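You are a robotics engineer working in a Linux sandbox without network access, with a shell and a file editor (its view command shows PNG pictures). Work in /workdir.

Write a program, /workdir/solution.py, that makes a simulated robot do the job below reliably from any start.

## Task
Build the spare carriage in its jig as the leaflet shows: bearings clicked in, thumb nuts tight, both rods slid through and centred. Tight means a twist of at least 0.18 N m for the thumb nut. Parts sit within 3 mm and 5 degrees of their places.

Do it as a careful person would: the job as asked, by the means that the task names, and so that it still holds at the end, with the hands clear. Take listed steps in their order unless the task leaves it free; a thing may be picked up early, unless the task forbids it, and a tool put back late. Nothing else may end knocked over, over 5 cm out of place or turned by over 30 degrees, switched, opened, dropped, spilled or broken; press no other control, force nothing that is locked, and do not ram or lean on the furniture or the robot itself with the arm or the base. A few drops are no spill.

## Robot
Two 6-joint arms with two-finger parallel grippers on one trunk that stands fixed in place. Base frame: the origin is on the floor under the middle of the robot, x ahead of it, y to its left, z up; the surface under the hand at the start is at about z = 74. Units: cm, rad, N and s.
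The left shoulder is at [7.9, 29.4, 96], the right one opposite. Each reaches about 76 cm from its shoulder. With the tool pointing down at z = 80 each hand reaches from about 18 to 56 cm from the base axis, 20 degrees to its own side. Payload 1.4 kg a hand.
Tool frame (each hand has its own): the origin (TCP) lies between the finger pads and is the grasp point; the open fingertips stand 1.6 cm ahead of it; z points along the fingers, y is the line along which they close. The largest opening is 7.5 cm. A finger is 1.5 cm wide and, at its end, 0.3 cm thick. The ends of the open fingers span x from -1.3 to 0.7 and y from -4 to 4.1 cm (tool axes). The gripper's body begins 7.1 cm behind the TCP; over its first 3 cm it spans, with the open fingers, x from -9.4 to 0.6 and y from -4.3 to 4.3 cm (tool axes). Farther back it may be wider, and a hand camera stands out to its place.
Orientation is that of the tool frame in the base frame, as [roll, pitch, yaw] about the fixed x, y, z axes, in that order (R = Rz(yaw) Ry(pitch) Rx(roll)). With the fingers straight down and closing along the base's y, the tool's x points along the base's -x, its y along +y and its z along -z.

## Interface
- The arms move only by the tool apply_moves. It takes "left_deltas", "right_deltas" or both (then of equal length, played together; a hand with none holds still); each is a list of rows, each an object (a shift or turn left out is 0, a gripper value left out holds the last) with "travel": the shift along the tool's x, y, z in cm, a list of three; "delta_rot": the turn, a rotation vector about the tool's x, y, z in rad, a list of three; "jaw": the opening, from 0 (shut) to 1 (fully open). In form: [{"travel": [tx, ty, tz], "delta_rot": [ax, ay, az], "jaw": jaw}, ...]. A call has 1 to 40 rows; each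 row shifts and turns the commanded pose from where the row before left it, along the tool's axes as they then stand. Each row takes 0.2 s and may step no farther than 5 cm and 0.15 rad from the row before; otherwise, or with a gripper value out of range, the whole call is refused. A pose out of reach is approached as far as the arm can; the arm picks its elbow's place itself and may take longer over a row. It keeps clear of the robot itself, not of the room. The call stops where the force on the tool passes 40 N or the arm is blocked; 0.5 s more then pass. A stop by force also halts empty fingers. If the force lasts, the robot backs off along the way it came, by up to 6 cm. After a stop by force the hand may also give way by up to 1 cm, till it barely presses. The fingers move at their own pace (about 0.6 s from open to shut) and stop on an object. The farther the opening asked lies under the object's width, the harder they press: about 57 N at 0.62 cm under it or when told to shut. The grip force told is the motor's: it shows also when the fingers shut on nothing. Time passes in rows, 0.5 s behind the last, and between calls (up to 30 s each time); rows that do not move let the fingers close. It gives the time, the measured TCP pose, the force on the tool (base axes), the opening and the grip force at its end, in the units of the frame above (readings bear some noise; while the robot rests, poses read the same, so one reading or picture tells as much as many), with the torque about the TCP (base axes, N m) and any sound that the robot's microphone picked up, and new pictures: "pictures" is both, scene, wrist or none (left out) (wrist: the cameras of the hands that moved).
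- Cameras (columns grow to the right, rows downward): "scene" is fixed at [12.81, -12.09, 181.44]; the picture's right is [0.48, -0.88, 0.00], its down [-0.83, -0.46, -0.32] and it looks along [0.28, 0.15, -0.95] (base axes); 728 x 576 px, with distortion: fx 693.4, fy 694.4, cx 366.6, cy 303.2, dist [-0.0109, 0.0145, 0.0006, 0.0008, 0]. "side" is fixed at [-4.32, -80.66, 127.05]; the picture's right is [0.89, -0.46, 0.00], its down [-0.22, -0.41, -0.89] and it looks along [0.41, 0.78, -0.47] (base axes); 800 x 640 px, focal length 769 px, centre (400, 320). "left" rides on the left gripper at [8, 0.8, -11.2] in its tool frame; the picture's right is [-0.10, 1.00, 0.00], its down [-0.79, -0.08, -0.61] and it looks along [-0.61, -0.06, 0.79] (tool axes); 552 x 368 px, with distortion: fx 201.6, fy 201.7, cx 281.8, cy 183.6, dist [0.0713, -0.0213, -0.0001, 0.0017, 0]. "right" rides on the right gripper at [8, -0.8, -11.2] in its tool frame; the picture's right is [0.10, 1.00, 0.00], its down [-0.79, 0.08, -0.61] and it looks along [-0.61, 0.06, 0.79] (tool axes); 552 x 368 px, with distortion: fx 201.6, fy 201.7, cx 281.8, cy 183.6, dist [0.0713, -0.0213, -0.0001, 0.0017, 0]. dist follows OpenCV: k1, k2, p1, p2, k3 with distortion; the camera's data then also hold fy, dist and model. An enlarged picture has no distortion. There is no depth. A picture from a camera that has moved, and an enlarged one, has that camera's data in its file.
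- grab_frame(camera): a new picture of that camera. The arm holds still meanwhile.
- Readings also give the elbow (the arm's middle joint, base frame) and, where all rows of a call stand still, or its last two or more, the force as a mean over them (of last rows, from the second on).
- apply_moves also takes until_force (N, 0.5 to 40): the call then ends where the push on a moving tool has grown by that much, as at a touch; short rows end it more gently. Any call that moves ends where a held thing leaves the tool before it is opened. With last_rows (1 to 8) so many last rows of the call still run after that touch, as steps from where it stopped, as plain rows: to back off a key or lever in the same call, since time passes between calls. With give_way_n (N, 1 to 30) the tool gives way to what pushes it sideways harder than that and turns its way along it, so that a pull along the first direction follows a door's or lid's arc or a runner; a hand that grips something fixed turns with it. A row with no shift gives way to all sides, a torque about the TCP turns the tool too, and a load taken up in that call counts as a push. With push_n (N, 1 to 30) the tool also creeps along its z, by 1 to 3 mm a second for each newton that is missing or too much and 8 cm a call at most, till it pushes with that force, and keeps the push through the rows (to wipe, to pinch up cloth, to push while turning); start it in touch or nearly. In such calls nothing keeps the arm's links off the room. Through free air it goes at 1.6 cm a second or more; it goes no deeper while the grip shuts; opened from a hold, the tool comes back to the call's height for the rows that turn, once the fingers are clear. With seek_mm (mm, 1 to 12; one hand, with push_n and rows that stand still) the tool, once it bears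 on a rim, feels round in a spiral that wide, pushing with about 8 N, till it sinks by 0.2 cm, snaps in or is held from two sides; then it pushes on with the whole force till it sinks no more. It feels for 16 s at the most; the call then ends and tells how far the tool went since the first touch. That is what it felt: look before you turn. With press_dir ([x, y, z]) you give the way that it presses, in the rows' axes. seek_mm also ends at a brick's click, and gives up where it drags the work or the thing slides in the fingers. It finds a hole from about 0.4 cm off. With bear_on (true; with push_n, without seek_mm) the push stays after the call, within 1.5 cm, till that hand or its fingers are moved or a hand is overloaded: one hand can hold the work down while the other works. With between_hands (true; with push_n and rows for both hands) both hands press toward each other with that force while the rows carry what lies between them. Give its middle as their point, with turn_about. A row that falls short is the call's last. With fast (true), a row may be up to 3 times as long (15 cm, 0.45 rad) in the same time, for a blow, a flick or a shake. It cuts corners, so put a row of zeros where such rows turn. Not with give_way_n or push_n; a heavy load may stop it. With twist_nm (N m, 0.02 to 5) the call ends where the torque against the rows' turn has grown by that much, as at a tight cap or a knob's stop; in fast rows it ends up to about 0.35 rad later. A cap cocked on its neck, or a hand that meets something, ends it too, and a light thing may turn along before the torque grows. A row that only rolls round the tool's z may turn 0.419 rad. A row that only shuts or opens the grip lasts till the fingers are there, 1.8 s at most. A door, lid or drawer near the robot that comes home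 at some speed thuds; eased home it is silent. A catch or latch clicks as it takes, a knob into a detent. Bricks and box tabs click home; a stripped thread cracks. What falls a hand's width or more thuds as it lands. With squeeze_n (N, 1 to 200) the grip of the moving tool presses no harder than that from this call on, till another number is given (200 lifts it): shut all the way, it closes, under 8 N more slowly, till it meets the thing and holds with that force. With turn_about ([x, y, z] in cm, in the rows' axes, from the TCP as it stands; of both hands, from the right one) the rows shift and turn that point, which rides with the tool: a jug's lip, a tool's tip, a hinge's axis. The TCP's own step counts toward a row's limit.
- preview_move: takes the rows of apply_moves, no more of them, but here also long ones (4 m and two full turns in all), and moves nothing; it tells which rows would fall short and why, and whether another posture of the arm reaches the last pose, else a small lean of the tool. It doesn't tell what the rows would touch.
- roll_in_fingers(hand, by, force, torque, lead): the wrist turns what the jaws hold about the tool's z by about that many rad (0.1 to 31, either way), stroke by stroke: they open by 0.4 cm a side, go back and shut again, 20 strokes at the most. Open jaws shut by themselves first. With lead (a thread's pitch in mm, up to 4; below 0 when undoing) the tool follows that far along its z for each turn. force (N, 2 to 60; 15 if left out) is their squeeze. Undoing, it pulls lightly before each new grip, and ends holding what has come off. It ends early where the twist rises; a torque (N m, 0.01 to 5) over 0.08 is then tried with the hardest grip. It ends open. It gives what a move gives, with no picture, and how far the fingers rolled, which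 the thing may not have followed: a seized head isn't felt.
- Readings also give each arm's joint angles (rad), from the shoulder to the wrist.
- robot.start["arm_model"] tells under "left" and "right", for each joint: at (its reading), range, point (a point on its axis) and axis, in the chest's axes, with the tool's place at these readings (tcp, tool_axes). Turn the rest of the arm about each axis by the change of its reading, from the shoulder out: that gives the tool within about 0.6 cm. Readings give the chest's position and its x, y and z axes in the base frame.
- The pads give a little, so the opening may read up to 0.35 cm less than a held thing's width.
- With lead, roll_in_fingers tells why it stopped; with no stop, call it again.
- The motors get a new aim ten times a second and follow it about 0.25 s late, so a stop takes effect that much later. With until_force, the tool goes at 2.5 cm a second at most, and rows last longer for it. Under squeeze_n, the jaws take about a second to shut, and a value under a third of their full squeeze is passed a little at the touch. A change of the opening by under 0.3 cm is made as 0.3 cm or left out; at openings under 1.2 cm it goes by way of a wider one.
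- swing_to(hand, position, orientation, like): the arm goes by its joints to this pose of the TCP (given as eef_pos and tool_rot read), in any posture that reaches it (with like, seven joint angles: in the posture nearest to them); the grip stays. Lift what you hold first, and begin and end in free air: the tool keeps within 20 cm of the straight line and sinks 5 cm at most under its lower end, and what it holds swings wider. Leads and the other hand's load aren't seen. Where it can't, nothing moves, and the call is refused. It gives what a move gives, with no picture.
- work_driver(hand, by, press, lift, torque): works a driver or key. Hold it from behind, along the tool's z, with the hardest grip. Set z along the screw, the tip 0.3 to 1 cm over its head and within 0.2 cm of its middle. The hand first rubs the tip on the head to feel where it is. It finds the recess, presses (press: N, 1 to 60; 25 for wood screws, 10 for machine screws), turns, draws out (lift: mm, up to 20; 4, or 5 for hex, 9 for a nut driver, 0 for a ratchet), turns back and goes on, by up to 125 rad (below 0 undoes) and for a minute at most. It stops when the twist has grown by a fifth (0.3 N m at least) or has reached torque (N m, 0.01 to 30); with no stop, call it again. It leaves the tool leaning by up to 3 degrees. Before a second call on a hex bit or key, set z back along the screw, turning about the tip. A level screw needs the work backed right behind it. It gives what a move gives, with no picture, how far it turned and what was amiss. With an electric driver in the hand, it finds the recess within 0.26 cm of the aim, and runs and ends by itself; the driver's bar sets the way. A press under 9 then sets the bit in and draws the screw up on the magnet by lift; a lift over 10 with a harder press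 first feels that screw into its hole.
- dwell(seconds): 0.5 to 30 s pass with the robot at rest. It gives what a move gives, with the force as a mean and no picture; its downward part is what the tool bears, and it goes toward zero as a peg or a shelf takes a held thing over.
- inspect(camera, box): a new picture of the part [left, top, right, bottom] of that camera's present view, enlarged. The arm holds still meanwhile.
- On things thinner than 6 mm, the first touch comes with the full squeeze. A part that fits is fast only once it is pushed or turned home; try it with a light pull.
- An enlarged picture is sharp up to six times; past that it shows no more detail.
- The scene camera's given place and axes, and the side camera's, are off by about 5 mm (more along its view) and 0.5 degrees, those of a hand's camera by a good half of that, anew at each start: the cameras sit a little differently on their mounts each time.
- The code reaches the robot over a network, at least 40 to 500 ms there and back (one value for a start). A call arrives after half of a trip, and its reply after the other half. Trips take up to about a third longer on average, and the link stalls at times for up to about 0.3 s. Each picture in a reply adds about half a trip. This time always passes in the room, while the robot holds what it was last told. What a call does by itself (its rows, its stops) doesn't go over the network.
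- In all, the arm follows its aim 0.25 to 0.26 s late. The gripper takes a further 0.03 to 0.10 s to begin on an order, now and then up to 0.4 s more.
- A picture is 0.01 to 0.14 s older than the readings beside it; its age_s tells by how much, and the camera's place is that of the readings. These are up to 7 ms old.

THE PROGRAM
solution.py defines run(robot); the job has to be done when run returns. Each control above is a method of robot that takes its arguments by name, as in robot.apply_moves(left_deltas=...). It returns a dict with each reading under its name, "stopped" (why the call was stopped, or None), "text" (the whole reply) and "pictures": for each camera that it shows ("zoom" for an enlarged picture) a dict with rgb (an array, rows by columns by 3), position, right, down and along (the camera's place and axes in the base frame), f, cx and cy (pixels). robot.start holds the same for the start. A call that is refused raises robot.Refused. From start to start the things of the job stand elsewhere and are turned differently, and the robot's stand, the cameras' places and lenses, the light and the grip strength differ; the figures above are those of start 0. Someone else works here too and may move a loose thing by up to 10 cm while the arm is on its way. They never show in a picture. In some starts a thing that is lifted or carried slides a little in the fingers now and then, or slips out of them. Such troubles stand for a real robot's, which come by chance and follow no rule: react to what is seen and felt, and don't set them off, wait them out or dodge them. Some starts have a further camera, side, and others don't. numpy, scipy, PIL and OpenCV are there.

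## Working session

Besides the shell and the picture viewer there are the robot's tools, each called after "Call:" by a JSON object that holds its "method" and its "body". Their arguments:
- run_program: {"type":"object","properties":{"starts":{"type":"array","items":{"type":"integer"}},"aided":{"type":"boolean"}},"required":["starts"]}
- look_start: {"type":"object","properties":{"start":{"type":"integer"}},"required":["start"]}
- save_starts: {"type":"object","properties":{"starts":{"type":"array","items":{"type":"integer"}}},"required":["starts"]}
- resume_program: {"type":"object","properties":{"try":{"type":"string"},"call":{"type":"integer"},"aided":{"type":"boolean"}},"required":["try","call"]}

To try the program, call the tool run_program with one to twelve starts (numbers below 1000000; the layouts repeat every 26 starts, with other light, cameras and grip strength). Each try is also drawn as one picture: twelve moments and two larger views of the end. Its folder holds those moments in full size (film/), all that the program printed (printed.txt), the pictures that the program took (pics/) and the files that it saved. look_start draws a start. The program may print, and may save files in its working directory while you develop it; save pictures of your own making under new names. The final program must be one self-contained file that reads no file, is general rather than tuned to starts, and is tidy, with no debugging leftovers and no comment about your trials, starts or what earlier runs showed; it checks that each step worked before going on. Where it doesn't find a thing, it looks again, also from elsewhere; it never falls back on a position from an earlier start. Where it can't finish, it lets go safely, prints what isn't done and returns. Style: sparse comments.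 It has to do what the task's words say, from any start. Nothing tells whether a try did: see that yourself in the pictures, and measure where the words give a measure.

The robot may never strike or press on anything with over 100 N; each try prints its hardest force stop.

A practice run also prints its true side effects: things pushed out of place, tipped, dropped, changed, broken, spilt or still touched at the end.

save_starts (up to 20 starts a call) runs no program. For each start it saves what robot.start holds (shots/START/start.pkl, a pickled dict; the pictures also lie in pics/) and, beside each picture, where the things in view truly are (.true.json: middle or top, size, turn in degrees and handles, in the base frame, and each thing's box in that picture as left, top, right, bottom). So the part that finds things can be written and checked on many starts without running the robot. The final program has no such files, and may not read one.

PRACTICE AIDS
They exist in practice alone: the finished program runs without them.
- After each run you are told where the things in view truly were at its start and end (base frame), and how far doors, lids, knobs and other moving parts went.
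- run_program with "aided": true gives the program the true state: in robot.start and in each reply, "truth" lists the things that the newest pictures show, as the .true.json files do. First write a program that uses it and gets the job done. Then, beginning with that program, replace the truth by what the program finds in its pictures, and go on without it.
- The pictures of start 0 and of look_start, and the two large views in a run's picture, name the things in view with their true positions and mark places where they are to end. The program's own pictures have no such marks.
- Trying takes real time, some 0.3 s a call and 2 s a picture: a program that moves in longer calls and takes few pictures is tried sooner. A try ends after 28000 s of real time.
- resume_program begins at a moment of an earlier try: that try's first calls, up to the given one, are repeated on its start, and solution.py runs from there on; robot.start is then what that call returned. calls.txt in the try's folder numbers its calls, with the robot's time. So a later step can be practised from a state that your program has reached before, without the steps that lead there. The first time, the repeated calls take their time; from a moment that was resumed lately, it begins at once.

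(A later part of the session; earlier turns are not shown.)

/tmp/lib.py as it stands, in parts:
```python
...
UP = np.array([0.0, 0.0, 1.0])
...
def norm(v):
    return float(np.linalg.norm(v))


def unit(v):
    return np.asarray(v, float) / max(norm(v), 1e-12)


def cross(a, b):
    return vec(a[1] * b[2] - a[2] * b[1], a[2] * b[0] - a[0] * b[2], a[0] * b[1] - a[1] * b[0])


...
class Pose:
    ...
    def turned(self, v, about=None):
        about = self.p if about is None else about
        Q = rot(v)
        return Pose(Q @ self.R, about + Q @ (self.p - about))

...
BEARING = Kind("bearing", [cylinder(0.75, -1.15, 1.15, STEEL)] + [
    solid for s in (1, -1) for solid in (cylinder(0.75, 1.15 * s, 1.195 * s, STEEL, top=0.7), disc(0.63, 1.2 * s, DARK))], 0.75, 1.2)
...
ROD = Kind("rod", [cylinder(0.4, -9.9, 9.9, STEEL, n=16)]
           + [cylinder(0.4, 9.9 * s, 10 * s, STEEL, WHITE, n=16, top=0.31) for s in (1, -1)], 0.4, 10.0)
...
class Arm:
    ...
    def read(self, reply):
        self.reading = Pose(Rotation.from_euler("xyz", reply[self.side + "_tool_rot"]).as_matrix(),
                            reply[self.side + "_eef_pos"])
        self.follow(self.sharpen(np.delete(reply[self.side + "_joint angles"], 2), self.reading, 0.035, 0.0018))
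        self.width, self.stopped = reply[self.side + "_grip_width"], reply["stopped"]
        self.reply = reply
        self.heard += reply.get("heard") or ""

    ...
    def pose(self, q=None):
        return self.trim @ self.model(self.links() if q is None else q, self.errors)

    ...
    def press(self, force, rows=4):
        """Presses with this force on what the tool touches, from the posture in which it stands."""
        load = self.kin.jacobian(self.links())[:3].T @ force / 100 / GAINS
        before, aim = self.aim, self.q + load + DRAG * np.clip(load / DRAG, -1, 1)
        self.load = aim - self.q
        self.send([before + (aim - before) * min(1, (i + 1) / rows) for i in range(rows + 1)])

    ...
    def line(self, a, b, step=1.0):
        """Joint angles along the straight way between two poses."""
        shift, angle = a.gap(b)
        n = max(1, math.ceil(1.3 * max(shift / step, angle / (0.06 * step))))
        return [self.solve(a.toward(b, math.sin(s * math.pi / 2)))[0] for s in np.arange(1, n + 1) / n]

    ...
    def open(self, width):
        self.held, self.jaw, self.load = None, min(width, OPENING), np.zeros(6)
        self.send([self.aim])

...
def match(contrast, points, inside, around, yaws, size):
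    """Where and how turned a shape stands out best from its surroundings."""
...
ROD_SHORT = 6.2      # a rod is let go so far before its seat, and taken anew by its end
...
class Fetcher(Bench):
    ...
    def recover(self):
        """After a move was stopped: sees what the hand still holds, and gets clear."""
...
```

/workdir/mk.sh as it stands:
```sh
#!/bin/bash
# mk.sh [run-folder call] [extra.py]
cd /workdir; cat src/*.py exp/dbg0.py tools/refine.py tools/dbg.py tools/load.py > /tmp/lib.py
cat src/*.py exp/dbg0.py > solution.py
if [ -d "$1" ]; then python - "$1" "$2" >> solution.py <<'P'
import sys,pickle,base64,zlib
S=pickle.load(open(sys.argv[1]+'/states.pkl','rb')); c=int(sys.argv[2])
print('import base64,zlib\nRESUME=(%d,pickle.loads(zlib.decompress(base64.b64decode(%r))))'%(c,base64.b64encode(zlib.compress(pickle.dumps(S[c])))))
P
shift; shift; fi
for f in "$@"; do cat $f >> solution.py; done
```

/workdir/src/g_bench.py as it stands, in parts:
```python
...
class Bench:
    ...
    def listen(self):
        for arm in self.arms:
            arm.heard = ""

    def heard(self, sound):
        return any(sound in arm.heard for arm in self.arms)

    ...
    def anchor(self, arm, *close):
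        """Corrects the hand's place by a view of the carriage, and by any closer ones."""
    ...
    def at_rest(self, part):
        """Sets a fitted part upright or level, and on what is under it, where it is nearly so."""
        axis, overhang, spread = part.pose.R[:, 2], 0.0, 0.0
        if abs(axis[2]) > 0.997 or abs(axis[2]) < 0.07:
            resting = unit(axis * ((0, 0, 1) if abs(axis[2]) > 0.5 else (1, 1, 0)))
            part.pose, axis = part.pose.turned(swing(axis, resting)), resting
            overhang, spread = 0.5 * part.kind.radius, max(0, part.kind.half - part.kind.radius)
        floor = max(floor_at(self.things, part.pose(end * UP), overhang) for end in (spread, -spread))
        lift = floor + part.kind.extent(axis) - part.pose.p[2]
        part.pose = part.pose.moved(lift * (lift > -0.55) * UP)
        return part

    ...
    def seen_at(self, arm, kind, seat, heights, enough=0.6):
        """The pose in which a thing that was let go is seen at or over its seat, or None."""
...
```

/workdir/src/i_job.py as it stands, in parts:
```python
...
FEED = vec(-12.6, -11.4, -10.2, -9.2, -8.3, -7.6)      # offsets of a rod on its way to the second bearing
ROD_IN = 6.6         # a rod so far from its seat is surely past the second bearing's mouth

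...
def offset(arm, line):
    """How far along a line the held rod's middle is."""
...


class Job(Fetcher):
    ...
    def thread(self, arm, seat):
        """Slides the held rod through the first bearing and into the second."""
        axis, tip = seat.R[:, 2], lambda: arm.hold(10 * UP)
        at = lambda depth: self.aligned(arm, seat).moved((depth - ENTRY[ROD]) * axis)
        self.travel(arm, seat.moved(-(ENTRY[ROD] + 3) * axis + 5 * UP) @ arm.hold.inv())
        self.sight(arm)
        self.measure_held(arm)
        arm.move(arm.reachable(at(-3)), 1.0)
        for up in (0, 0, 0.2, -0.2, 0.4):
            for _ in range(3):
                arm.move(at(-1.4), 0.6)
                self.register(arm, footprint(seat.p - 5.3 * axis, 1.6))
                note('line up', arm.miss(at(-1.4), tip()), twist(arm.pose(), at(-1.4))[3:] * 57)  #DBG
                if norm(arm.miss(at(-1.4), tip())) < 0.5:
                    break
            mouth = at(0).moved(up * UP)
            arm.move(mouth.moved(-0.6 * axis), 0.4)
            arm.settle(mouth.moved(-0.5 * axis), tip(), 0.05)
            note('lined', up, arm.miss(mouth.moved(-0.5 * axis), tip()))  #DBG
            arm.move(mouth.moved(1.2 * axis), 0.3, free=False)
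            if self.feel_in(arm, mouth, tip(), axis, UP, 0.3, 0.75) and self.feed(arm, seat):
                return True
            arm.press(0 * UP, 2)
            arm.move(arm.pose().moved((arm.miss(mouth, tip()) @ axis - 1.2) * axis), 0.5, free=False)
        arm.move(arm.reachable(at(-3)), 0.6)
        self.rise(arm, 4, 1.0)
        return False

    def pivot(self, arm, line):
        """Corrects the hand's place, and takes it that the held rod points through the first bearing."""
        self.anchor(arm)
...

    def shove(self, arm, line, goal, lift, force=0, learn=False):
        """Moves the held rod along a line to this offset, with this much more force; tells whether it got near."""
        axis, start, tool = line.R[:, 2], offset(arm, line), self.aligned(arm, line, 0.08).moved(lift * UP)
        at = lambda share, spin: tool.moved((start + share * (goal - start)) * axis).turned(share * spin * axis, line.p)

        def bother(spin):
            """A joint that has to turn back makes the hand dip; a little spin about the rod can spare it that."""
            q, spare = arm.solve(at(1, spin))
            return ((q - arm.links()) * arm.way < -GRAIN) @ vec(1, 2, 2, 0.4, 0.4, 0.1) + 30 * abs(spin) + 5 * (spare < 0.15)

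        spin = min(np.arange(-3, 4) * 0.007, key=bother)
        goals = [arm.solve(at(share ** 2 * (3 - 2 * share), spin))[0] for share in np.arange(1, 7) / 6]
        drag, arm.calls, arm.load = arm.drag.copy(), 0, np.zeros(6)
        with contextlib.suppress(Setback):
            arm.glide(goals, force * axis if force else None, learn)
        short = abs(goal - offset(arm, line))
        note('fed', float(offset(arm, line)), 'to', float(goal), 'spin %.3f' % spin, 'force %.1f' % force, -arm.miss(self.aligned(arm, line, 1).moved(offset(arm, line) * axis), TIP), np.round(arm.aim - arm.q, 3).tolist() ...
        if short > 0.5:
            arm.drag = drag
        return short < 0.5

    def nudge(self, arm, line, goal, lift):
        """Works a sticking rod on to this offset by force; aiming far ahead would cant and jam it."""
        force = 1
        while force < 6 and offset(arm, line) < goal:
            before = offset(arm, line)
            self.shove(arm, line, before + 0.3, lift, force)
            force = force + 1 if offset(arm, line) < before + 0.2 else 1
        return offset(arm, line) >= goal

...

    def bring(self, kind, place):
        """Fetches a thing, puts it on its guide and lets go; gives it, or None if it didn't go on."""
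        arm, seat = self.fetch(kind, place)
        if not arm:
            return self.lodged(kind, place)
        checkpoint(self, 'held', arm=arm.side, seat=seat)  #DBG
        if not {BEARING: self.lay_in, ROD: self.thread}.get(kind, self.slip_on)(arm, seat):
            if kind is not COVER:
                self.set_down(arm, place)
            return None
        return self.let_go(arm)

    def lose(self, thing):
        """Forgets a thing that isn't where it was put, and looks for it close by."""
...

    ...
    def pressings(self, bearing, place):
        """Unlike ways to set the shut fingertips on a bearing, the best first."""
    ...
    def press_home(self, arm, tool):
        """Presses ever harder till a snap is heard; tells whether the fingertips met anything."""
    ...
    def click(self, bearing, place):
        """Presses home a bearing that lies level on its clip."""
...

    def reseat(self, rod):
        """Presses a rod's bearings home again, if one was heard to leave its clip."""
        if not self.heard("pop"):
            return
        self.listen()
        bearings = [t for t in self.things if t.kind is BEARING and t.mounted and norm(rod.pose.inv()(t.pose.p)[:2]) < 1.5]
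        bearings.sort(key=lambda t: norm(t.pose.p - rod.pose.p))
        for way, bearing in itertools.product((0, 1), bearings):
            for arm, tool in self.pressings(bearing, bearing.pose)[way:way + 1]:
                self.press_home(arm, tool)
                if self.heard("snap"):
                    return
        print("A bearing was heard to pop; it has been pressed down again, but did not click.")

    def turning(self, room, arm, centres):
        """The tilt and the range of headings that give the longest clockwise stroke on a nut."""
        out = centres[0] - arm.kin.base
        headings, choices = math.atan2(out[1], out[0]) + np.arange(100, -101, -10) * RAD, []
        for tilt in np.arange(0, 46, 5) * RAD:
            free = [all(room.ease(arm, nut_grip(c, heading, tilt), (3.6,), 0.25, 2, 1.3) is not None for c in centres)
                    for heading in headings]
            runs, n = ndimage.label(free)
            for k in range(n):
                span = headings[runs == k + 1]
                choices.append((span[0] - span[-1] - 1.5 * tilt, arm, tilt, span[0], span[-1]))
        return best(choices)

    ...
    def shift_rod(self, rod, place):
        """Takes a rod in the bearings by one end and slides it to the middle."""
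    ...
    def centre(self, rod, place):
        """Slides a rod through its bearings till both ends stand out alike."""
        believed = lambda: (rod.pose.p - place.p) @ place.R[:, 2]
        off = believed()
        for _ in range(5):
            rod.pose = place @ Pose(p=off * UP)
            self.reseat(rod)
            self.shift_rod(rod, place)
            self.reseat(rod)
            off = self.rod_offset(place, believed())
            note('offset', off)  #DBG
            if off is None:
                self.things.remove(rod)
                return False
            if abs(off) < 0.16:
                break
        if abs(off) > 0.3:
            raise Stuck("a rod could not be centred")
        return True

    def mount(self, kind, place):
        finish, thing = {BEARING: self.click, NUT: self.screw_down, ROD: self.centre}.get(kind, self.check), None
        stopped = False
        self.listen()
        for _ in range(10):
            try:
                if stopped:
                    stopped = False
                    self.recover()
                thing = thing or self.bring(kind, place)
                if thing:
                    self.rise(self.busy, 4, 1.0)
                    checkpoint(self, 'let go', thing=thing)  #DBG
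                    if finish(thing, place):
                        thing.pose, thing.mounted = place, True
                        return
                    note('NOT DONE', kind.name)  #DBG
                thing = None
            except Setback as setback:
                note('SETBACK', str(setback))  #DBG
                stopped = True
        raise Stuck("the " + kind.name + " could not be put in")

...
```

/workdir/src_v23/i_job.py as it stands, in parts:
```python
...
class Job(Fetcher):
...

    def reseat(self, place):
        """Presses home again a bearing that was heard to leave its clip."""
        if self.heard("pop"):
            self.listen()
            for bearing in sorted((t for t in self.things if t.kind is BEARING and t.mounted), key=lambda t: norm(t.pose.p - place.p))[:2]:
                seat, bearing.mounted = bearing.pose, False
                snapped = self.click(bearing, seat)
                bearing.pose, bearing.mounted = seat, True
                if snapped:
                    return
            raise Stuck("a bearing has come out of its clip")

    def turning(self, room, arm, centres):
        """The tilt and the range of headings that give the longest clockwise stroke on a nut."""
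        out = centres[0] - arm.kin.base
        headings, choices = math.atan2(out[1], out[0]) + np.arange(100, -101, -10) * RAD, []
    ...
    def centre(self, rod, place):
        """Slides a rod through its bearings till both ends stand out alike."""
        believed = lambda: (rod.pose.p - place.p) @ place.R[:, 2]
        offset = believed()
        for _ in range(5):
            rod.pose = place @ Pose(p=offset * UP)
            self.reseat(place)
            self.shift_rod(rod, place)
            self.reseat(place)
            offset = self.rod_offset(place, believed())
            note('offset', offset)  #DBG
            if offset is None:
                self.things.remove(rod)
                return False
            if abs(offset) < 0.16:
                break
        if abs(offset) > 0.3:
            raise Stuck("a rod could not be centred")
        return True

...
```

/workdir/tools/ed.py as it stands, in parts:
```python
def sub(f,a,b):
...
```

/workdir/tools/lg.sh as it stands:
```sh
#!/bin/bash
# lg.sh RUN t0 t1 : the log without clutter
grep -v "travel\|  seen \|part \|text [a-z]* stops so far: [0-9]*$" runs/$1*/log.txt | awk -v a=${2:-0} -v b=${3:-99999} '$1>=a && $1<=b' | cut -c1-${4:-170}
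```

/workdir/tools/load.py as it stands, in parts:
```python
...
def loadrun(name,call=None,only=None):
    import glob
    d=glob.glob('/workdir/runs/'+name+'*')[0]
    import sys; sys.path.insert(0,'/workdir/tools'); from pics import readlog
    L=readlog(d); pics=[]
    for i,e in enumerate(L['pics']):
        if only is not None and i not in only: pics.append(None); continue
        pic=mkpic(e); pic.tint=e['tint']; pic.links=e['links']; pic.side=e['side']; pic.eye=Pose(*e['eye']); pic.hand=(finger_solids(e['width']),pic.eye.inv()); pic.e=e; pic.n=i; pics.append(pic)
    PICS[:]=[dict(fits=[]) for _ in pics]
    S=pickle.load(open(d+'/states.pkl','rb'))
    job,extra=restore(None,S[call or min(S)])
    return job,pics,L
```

```bash
cd /workdir; cat tools/ed.py; cat > /tmp/e32.py <<'EOF'
import sys; sys.path.insert(0,'/workdir/tools')
from ed import sub
sub('src/g_bench.py','abs(axis[2]) < 0.07:','abs(axis[2]) < 0.11:')
f='src/i_job.py'
sub(f,'''ROD_IN = 6.6 ''','''AIMS = ((0.04, 0), (0.14, 0.04), (-0.08, 0.04), (0.08, -0.08), (0.12, 0.14))      # the hand outward and up, try by try
ROD_IN = 6.6 ''')
s=open(f).read()
a=s.index('    def nudge('); b=s.index('    def bring(')
s=s[:a]+'''    def nudge(self, arm, line, goal):
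        """Works a sticking rod on to this offset by force; aiming far ahead would cant and jam it."""
        force = 1
        while force < 7 and offset(arm, line) < goal and not self.heard("pop"):
            before = offset(arm, line)
            self.shove(arm, line, before + 0.3, force=force)
            force = force + 1 if offset(arm, line) < before + 0.2 else 1
        return offset(arm, line) >= goal

    def advance(self, arm, line):
        for goal in FEED[FEED > offset(arm, line) + 0.4]:
            if not (self.shove(arm, line, goal, learn=True) or self.nudge(arm, line, goal - 0.3)):
                return False
            if goal in FEED[[2, 4]]:
                self.pivot(arm, line)
        return self.nudge(arm, line, -ROD_IN) and not self.heard("pop")

    def feed(self, arm, line):
        """Slides the held rod on into the second bearing; where it sticks, draws back and aims anew, and at last draws it out."""
        drag, outward = arm.drag.copy(), unit((line.p - self.jig.p) * (1, 1, 0))
        self.pivot(arm, line)
        for again, (aside, up) in enumerate(AIMS):
            aim = line.turned(cross(aside * outward + up * UP, line.R[:, 2]) / 6.3, line(-3.6 * UP))
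            if again:
                for back in (0.4, 0.8):
                    self.shove(arm, aim, max(offset(arm, line) - back, FEED[0] - 1), 0.11)
                self.anchor(arm)
            through = self.advance(arm, aim)
            if through or self.heard("pop"):
                break
        if through:
            self.shove(arm, line, max(-ROD_SHORT, offset(arm, line) + 0.15), 0.05)
        else:
            for goal in np.r_[offset(arm, line), FEED[FEED < offset(arm, line) - 0.4][::-1]]:
                self.shove(arm, line, goal - 0.6, learn=True)
        arm.drag = drag
        arm.press(0 * UP, 2)
        return through

'''+s[b:]
a=s.index('    def reseat('); b=s.index('    def turning(')
s=s[:a]+'''    def reseat(self, place):
        """Puts a rod's bearings home again, as many as were heard to leave their clips."""
        out = sum(arm.heard.count("pop") for arm in self.arms)
        bearings = [t for t in self.things if t.kind is BEARING and t.mounted and norm(t.pose.p - place.p) < 5]
        for way, bearing in itertools.product((0, 1, 2), bearings):
            for arm, tool in self.pressings(bearing, bearing.pose)[way:way + 1] if out and bearing in self.things else []:
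                self.listen()
                if not self.press_home(arm, tool) and not self.seen_at(arm, BEARING, bearing.pose, (0, 0.4), 0.5):
                    self.lose(bearing)
                    self.mount(BEARING, bearing.pose)
                out -= self.heard("snap")
        if out:
            print("A bearing was heard to leave its clip; it has been pressed down again, but did not click.")

'''+s[b:]
open(f,'w').write(s)
sub(f,'def shove(self, arm, line, goal, lift, force=0, learn=False):','def shove(self, arm, line, goal, lift=0.08, force=0, learn=False):')
sub(f,'''- 1.2) * axis), 0.5, free=False)
''','''- 1.2) * axis), 0.5, free=False)
            if self.heard("pop"):
                break
''')
sub(f,'''            self.reseat(rod)
            self.shift_rod(rod, place)
            self.reseat(rod)
''','''            self.reseat(place)
            self.shift_rod(rod, place)
            self.reseat(place)
''')
sub(f,'''                    self.recover()
                thing = thing or''','''                    self.recover()
                if kind is ROD and not any(arm.held for arm in self.arms):
                    self.reseat(place)
                thing = thing or''')
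EOF
python3 /tmp/e32.py; ./mk.sh; grep -n "heard" runs/030_start9378*/log.txt | tail -8 | cut -c1-150; grep -h "text.*heard" runs/0[23]*/log.txt | sed 's/.*heard: //' | sort | uniq -c | sort -rn | head
```

```text
def sub(f,a,b):
    f='/workdir/src/'+f if '/' not in f else ('/workdir/'+f if f[0]!='/' else f)
    s=open(f).read(); assert s.count(a)==1,(f,s.count(a),a); open(f,'w').write(s.replace(a,b))
def between(f,a,b,new):
    """replace from the start of a up to (not including) b; b=None: to the end"""
    f='/workdir/src/'+f if '/' not in f else ('/workdir/'+f if f[0]!='/' else f)
    s=open(f).read(); assert s.count(a)==1,(f,s.count(a),a); i=s.index(a); j=s.index(b,i+1) if b else len(s)
    open(f,'w').write(s[:i]+new+s[j:])
73:   154 c87    text right heard: snap
116:   261 c146    text right heard: snap
143:   322 c187    text right heard: snap
215:   483 c285    text right heard: snap
724:  1911 c1006    text right heard: pop
781:  2022 c1069    text right heard: pop
    244 snap
     16 pop
      5 snap | stopped in row 4 (left hand): the arm was blocked (hand on something outside); the commanded pose is now the measured one
      4 snap | stopped in row 4 (right hand): the arm was blocked (hand on something outside); the commanded pose is now the measured one
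```

```bash
cd /workdir; python3 - <<'EOF'
import sys; sys.path.insert(0,'/workdir/tools')
from ed import sub
sub('src/i_job.py','''for arm in self.arms)
        bearings = [t''','''for arm in self.arms)
        self.listen()
        bearings = [t''')
EOF
./mk.sh; for d in runs/030*; do echo "== $d $(tail -2 $d/log.txt | head -1 | cut -c1-12)"; grep "NOT DONE\|SETBACK\|STUCK\|rake \|SURPRISE\|large " $d/log.txt | cut -c1-110 | head -12; done
```

```text
== runs/030_start9361   1698 c978 
== runs/030_start9366   2050 c975 
   605 c300 rake idler [73.22 18.63 74.7 ] left [ 0.8  -0.02 -0.6 ] [-0.03 -1.   -0.  ] [ 1.9  -0.05  0.41] [-
== runs/030_start9369   2296 c1247
   492 c280 rake bearing [74.02 39.17 74.75] left [ 0.79  0.38 -0.48] [ 0.43 -0.9  -0.  ] [1.95 0.94 0.63] [-2
   544 c301 rake bearing [72.73 38.51 74.75] left [ 0.76  0.36 -0.54] [ 0.43 -0.9  -0.  ] [1.91 0.9  0.55] [-2
   591 c319 rake bearing [71.46 37.7  74.75] left [ 0.8  -0.02 -0.6 ] [ 0.02  1.   -0.  ] [ 2.34 -0.05  0.46] 
== runs/030_start9370   2022 c1312
   453 c334 rake idler [80.24 32.87 74.7 ] left [ 0.81 -0.23 -0.54] [ 0.27  0.96 -0.  ] [ 1.44 -0.41  0.67] [-
   665 c502 SETBACK stopped in row 4 (right hand): the force on the tool passed its limit at 40 N (the reading
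   738 c548 large cover 0.77 [46.75  2.25 74.5 ] [0.54 0.84 0.  ]
   806 c584 large cover 0.73 [48.5  1.5 74.5] [0.21 0.98 0.  ]
   936 c656 large cover 0.80 [47.75  1.5  74.5 ] [-0.05  1.    0.  ]
  1059 c721 STUCK no cover could be fetched
== runs/030_start9371   1799 c1167
   506 c360 rake idler [80.9 22.6 74.7] left [ 0.84  0.03 -0.54] [ 0.04 -1.   -0.  ] [1.9  0.08 0.5 ] [-5.99 -
   804 c556 SURPRISE [0 1 2 3 4 5] [-0.002, 0.073, -0.172, 0.156, 0.004, 0.014] [0.68 1.09 0.95 0.56 2.25 0.95
   833 c571 SURPRISE [0 1 2 3 4 5] [-0.001, 0.088, -0.197, 0.174, 0.003, 0.013] [0.68 1.07 0.97 0.54 2.25 0.95
   849 c580 SURPRISE [0 1 2 3 4 5] [-0.001, 0.081, -0.181, 0.166, 0.003, 0.014] [0.68 1.08 0.96 0.54 2.25 0.95
   883 c601 SURPRISE [0 1 2 3 4 5] [-0.002, 0.086, -0.187, 0.162, 0.001, 0.013] [0.68 1.08 0.97 0.55 2.25 0.95
   900 c610 SURPRISE [0 1 2 3 4 5] [-0.002, 0.08, -0.175, 0.154, 0.0, 0.006] [0.68 1.08 0.96 0.55 2.25 0.96]
   930 c627 SURPRISE [0 1 2 3 4 5] [0.002, 0.082, -0.183, 0.162, 0.002, 0.017] [0.68 1.08 0.97 0.54 2.25 0.95]
   947 c636 SURPRISE [0 1 2 3 4 5] [-0.003, 0.081, -0.184, 0.166, -0.002, 0.018] [0.68 1.08 0.97 0.54 2.25 0.9
   971 c653 SURPRISE [0 1 2 3 4 5] [-0.002, 0.084, -0.192, 0.172, 0.005, 0.021] [0.68 1.08 0.98 0.53 2.24 0.95
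   991 c667 SURPRISE [0 1 2 3 4 5] [-0.001, 0.089, -0.202, 0.178, 0.007, 0.02] [0.68 1.08 0.99 0.52 2.24 0.95]
  1050 c706 SURPRISE [0 1 2 3 4 5] [-0.002, 0.082, -0.187, 0.166, 0.004, 0.021] [0.68 1.08 0.97 0.54 2.25 0.95
  1108 c743 SURPRISE [0 1 2 3 4 5] [0.001, 0.083, -0.185, 0.169, 0.003, 0.018] [0.68 1.08 0.97 0.53 2.25 0.95]
== runs/030_start9373   1574 c808 
   192 c102 SURPRISE [0 1 2 3 4 5] [0.01, 0.007, 0.07, -0.049, 0.009, 0.007] [-0.78 -0.01  1.74  1.26  1.56 -0
== runs/030_start9374   1741 c1084
  1116 c715 rake nut [77.52 14.78 74.65] left [ 0.87 -0.06 -0.48] [-0.07 -1.   -0.  ] [ 1.47 -0.1   0.8 ] [-4.
== runs/030_start9378 
   384 c230 NOT DONE bearing
  2416 c1345 NOT DONE rod
== runs/030_start9379   1791 c1117
   551 c339 STUCK no bearing could be found
  1780 c1113 STUCK a rod could not be centred
== runs/030_start9380   1751 c848 
== runs/030_start9382   1783 c1024
   719 c459 rake nut [77.73 23.93 74.65] left [ 0.87  0.05 -0.48] [ 0.06 -1.   -0.  ] [2.27 0.13 0.52] [-5.99 
== runs/030_start9385   1728 c939 
```

```bash
cd /workdir; ./tools/lg.sh 030_start9371 780 905 190 | head -60
```

```text
   786 c546 seen at nut [0.92 0.3  0.92] 106 [-0.15  0.01  0.56  0.2  -0.47  1.45]
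   793 c552 regrip [ 0.08 -0.08  0.18] 2.43
   797 c553 turn -1.92 False did [-0.01  0.   -1.91] at [ 0.14  0.13 -0.31] [0.02, 0.14, 0.12] 2.41
   800 c555    text left left hand out of reach, approached as far as the arm can: row 1 (row 1: the arm can't take that pose from this posture; short by 0.0 cm and 0.052 rad)
   804 c556 SURPRISE [0 1 2 3 4 5] [-0.002, 0.073, -0.172, 0.156, 0.004, 0.014] [0.68 1.09 0.95 0.56 2.25 0.95]
   804 c558 seen at nut [0.5  0.33 0.87] 104 [-0.17  0.04  0.36  0.31 -0.98  0.72]
   809 c561 regrip [-0.   -0.03 -0.09] 2.49
   813 c562 turn -1.92 False did [-0.    0.   -1.91] at [ 0.19  0.12 -0.38] [0.06, 0.14, 0.11] 2.49
   820 c566 seen at nut [0.91 0.37 0.42] 106 [-0.19 -0.02  0.46  0.12 -0.89  0.99]
   821 c567 regrip [-0.04 -0.04  0.04] 2.45
   826 c568 turn -1.93 False did [ 0.   -0.   -1.92] at [ 0.19  0.03 -0.37] [-0.01, -0.02, 0.1] 2.43
   829 c570    text left left hand out of reach, approached as far as the arm can: row 1 (row 1: the arm can't take that pose from this posture; short by 0.0 cm and 0.052 rad)
   833 c571 SURPRISE [0 1 2 3 4 5] [-0.001, 0.088, -0.197, 0.174, 0.003, 0.013] [0.68 1.07 0.97 0.54 2.25 0.95]
   833 c573 seen at nut [0.89 0.37 0.9 ] 102 [-0.2   0.01  0.3   0.39 -1.1   0.81]
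   838 c576 regrip [-0.13  0.09  0.03] 2.49
   842 c577 turn -1.89 False did [ 0.01 -0.01 -1.89] at [ 0.38  0.07 -0.34] [0.03, -0.02, 0.14] 2.49
   845 c579    text left left hand out of reach, approached as far as the arm can: row 1 (row 1: the arm can't take that pose from this posture; short by 0.0 cm and 0.052 rad)
   849 c580 SURPRISE [0 1 2 3 4 5] [-0.001, 0.081, -0.181, 0.166, 0.003, 0.014] [0.68 1.08 0.96 0.54 2.25 0.95]
   849 c582 seen at nut [0.85 0.48 0.44] 106 [-0.2   0.04  0.28  0.31 -0.93  1.32]
   859 c591 regrip [ 0.    0.   -0.14] 2.45
   864 c592 turn -1.92 False did [ 0.    0.01 -1.91] at [ 0.25  0.19 -0.44] [-0.03, 0.0, 0.14] 2.43
   870 c596 seen at nut [0.9  0.38 0.43] 106 [-0.16 -0.    0.36  0.29 -0.79  1.28]
   872 c597 regrip [-0.14 -0.02 -0.01] 2.47
   876 c598 turn -1.93 False did [-0.   -0.   -1.92] at [ 0.24  0.07 -0.4 ] [0.02, 0.06, 0.17] 2.45
   879 c600    text left left hand out of reach, approached as far as the arm can: row 1 (row 1: the arm can't take that pose from this posture; short by 0.0 cm and 0.052 rad)
   883 c601 SURPRISE [0 1 2 3 4 5] [-0.002, 0.086, -0.187, 0.162, 0.001, 0.013] [0.68 1.08 0.97 0.55 2.25 0.95]
   883 c603 seen at nut [0.94 0.31 0.94] 101 [-0.23  0.03  0.24  0.31 -0.77  1.02]
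   888 c606 regrip [ 0.16 -0.02  0.12] 2.47
   892 c607 turn -1.89 False did [-0.    0.01 -1.89] at [ 0.1   0.14 -0.4 ] [0.03, 0.06, 0.15] 2.45
   895 c609    text left left hand out of reach, approached as far as the arm can: row 1 (row 1: the arm can't take that pose from this posture; short by 0.0 cm and 0.052 rad)
   900 c610 SURPRISE [0 1 2 3 4 5] [-0.002, 0.08, -0.175, 0.154, 0.0, 0.006] [0.68 1.08 0.96 0.55 2.25 0.96]
   900 c612 seen at nut [0.87 0.47 0.51] 98 [-0.17  0.07  0.17  0.51 -0.99  1.02]
   904 c615 regrip [ 0.06  0.02 -0.1 ] 2.43
```

```bash
cd /workdir; python3 - <<'EOF'
import glob,re,collections
R=collections.defaultdict(list)
for d in sorted(glob.glob('runs/0[123]*')):
    m=re.match(r'runs/(\d+)_start(\d+)',d)
    if not m or int(m[1])<21: continue
    try: t=open(d+'/log.txt').read()
    except: continue
    if 'plan idler' not in t and 'STUCK' not in t: continue
    ok='CHECKPOINT end' in t and 'STUCK' not in t
    why=re.findall(r'STUCK (.*)',t)[:1] or re.findall(r'\n(\w*(?:Error|Stuck).*)',t)[:1]
    R[int(m[2])%26].append('%s:%s'%(m[1],'ok' if ok else 'X '+(why[0][:38] if why else '?')))
for k in range(26): print(k,R[k])
EOF
```

```text
0 ['023:ok', '027:ok']
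1 ['023:X no nut could be found', '027:X no nut could be found', '030:ok']
2 ['022:ok', '026:X no rod could be found', '027:ok']
3 ['022:X no bearing could be found', '023:ok', '027:ok']
4 ['026:ok']
5 ['022:X the bearing could not be put in', '023:X no bearing could be found', '027:ok']
6 ['023:X a bearing has come out of its clip', '030:ok']
7 ['026:ok']
8 ['026:ok']
9 ['022:X no bearing could be fetched', '023:X no bearing could be found', '027:ok', '030:ok']
10 ['022:ok', '023:X a rod could not be centred', '027:X no bearing could be found', '030:X no cover could be fetched']
11 ['022:X no bearing could be found', '023:X no cover could be found', '027:X no bearing could be fetched', '030:ok']
12 ['026:ok']
13 ['030:ok']
14 ['023:X no bearing could be fetched', '027:ok', '030:ok']
15 ['026:ok']
16 ['022:ok', '027:ok']
17 ['026:ok']
18 ['022:ok', '030:X RuntimeError: too long']
19 ['023:X no bearing could be found', '030:X no bearing could be found']
20 ['026:X no nut could be found', '027:X no spacer could be found', '030:ok']
21 ['026:X no idler could be found', '027:ok']
22 ['022:X no nut could be found', '023:ok', '030:ok']
23 ['026:ok']
24 ['026:ok']
25 ['023:ok', '030:ok']
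```

```bash
cd /workdir; time python3 tools/mock.py 021_start3120 49 2>&1 | tail -5; sed -n 1,60p tools/mock.py
```

```text
   824 c492 plan rod [ 35.12 -34.07  76.  ] [-0.26  0.97  0.  ] right margin 1.00 merit 2.75 z [ 0.15 -0.55 -0.82] y [0.97 0.26 0.  ]
   889 c529 shift right [ 0.    0.57 -0.82] [0.04 6.2  0.  ]
   919 c547 CHECKPOINT end
   919 c547 travel right [ 26. -48.  98.] rise 0 least 3.09
calls 391 pics 157 t 925.4000000000441 cpu 36.80633020401001
"""mock.py RUN [call] [steps]: runs the job's logic from a saved state on an ideal robot, without vision"""
exec(open('/tmp/lib.py').read())
import sys,inspect as _i
class Fake:
    def __init__(s,job): s.job=job; s.t=0; s.real={a.side:a.q.copy() for a in job.arms}; s.q={a.side:a.aim.copy() for a in job.arms}; s.w={a.side:a.width for a in job.arms}; s.calls=0; s.pics=0; s.stop={a.side:0 for a in job.arms}
    Refused=Exception
    def reply(s,**k):
        r=dict(stopped=None,text='time',time=s.t,**k); s.calls+=1; NOW[1]+=1; s.t+=1
        for a in s.job.arms:
            q=s.real[a.side]; T=a.kin.forward(q)
            r.update({a.side+'_eef_pos':T.p,a.side+'_tool_rot':Rotation.from_matrix(T.R).as_euler('xyz'),a.side+'_joint angles':np.insert(q,2,0),a.side+'_grip_width':s.w[a.side],a.side+'_grasp_force':0,a.side+'_ft_force':[0,0,0],a.side+'_moment':[0,0,.5]})
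            if norm(a.load)>.15: r['heard']='snap'
        return r
    def apply_moves(s,**k):
        for a in s.job.arms:
            rows=k.get(a.side+'_deltas')
            if rows:
                assert len(rows)<=40; T=a.kin.forward(s.q[a.side])
                for r in rows:
                    assert norm(r['travel'])<=5 and norm(r['delta_rot'])<=.15; T=T@Pose(rot(r['delta_rot']),r['travel']); s.t+=.2
                    q,reach=a.kin.inverse(T)
                    if reach<0 or (q<LIMITS[:,0]).any() or (q>LIMITS[:,1]).any(): note('!! OUT OF RANGE',q,reach)
                    if not a.load.any() or r is rows[-1]: s.real[a.side]=np.clip(s.real[a.side],q-a.load-DRAG,q-a.load+DRAG)
                s.q[a.side]=q; s.w[a.side]=max(rows[-1]['jaw']*7.5,s.stop[a.side]); s.stop[a.side]*=rows[-1]['jaw']==0
        return s.reply()
    def swing_to(s,**k):
        a=getattr(s.job,k['hand']); s.q[a.side]=a.aim.copy(); a.way=a.way*0; a.load=a.load*0; return s.reply()
    def dwell(s,**k): return s.reply()
class FakePic(Picture):
    def __init__(s,arm,box):
        s.w,s.h=552,372; s.f=arm.lens['f']*552/(box[2]-box[0]); s.c=vec(276,186); s.pose=arm.camera(); s.hand=([],Pose()); s.n=0; s.links=arm.links()
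def look(arm,box): arm.robot.pics+=1; NOW[1]+=1; return FakePic(arm,box)
Arm.look=look
class Fit:
    def __init__(s,pics,solids,pose,firm,*a,**k): s.pose,s.support,s.count,s.information,s.outlines=pose,.9,500,firm,[]
slide=lambda pic,solids,pose,*a,**k:pose
snap=lambda *a:None
rod_end=lambda *a:(0.,50.)
rod_tip=lambda *a:np.zeros(3)
checkpoint=lambda job,tag,**k:note('CHECKPOINT',tag)
class PartFinder:
    def __init__(s,pic,things,*a): s.things=things
    def shows(s,p): return False
    def parts(s):
        out=[Thing(t.kind,t.pose,t.merit) for t in s.things if t.kind in SMALL and not t.mounted]
        for t in out: t.info=[0]; t.fit=None
        return out
_shut=Arm.shut
def shut(arm,force):
    f=_i.stack()[1].frame.f_locals; arm.robot.stop[arm.side]=f['grip'].width-.05 if 'grip' in f else 2.55; _shut(arm,force)
Arm.shut=shut
_turn=Job.turn
Job.turn=lambda *a,**k:_turn(*a,**k) or True
if __name__=='__main__':
    job,pics,L=loadrun(sys.argv[1],int(sys.argv[2]) if len(sys.argv)>2 else None,())
    if len(sys.argv)>3: STEPS=[STEPS[i] for i in eval(sys.argv[3])]
    robot=Fake(job)
    for a in job.arms: a.robot=robot; a.heard=''
    t0=time.time()
    try: main(job,{})
real	0m37.765s
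user	0m52.353s
sys	0m2.312s
```

```bash
cd /workdir && cp -r src src_v31 && ./mk.sh exp/full1.py && wc solution.py && cat exp/full1.py && python3 -c "import ast;ast.parse(open('solution.py').read())"
```

```text
  2794  17678 141931 solution.py
_trace=trace
def trace(arm,n):
    _trace(arm,n)
    if NOW[0]>2500: raise RuntimeError('too long')
_mount=Job.mount
def mount(self,kind,place):
    try: _mount(self,kind,place)
    except Stuck as e:
        note('STUCK',str(e)); print('STUCK',e,'at %.0f s'%NOW[0]); self.stuck=getattr(self,'stuck',0)+1
        if self.stuck>2: raise
        self.give_up(); self.busy=None
Job.mount=mount
```

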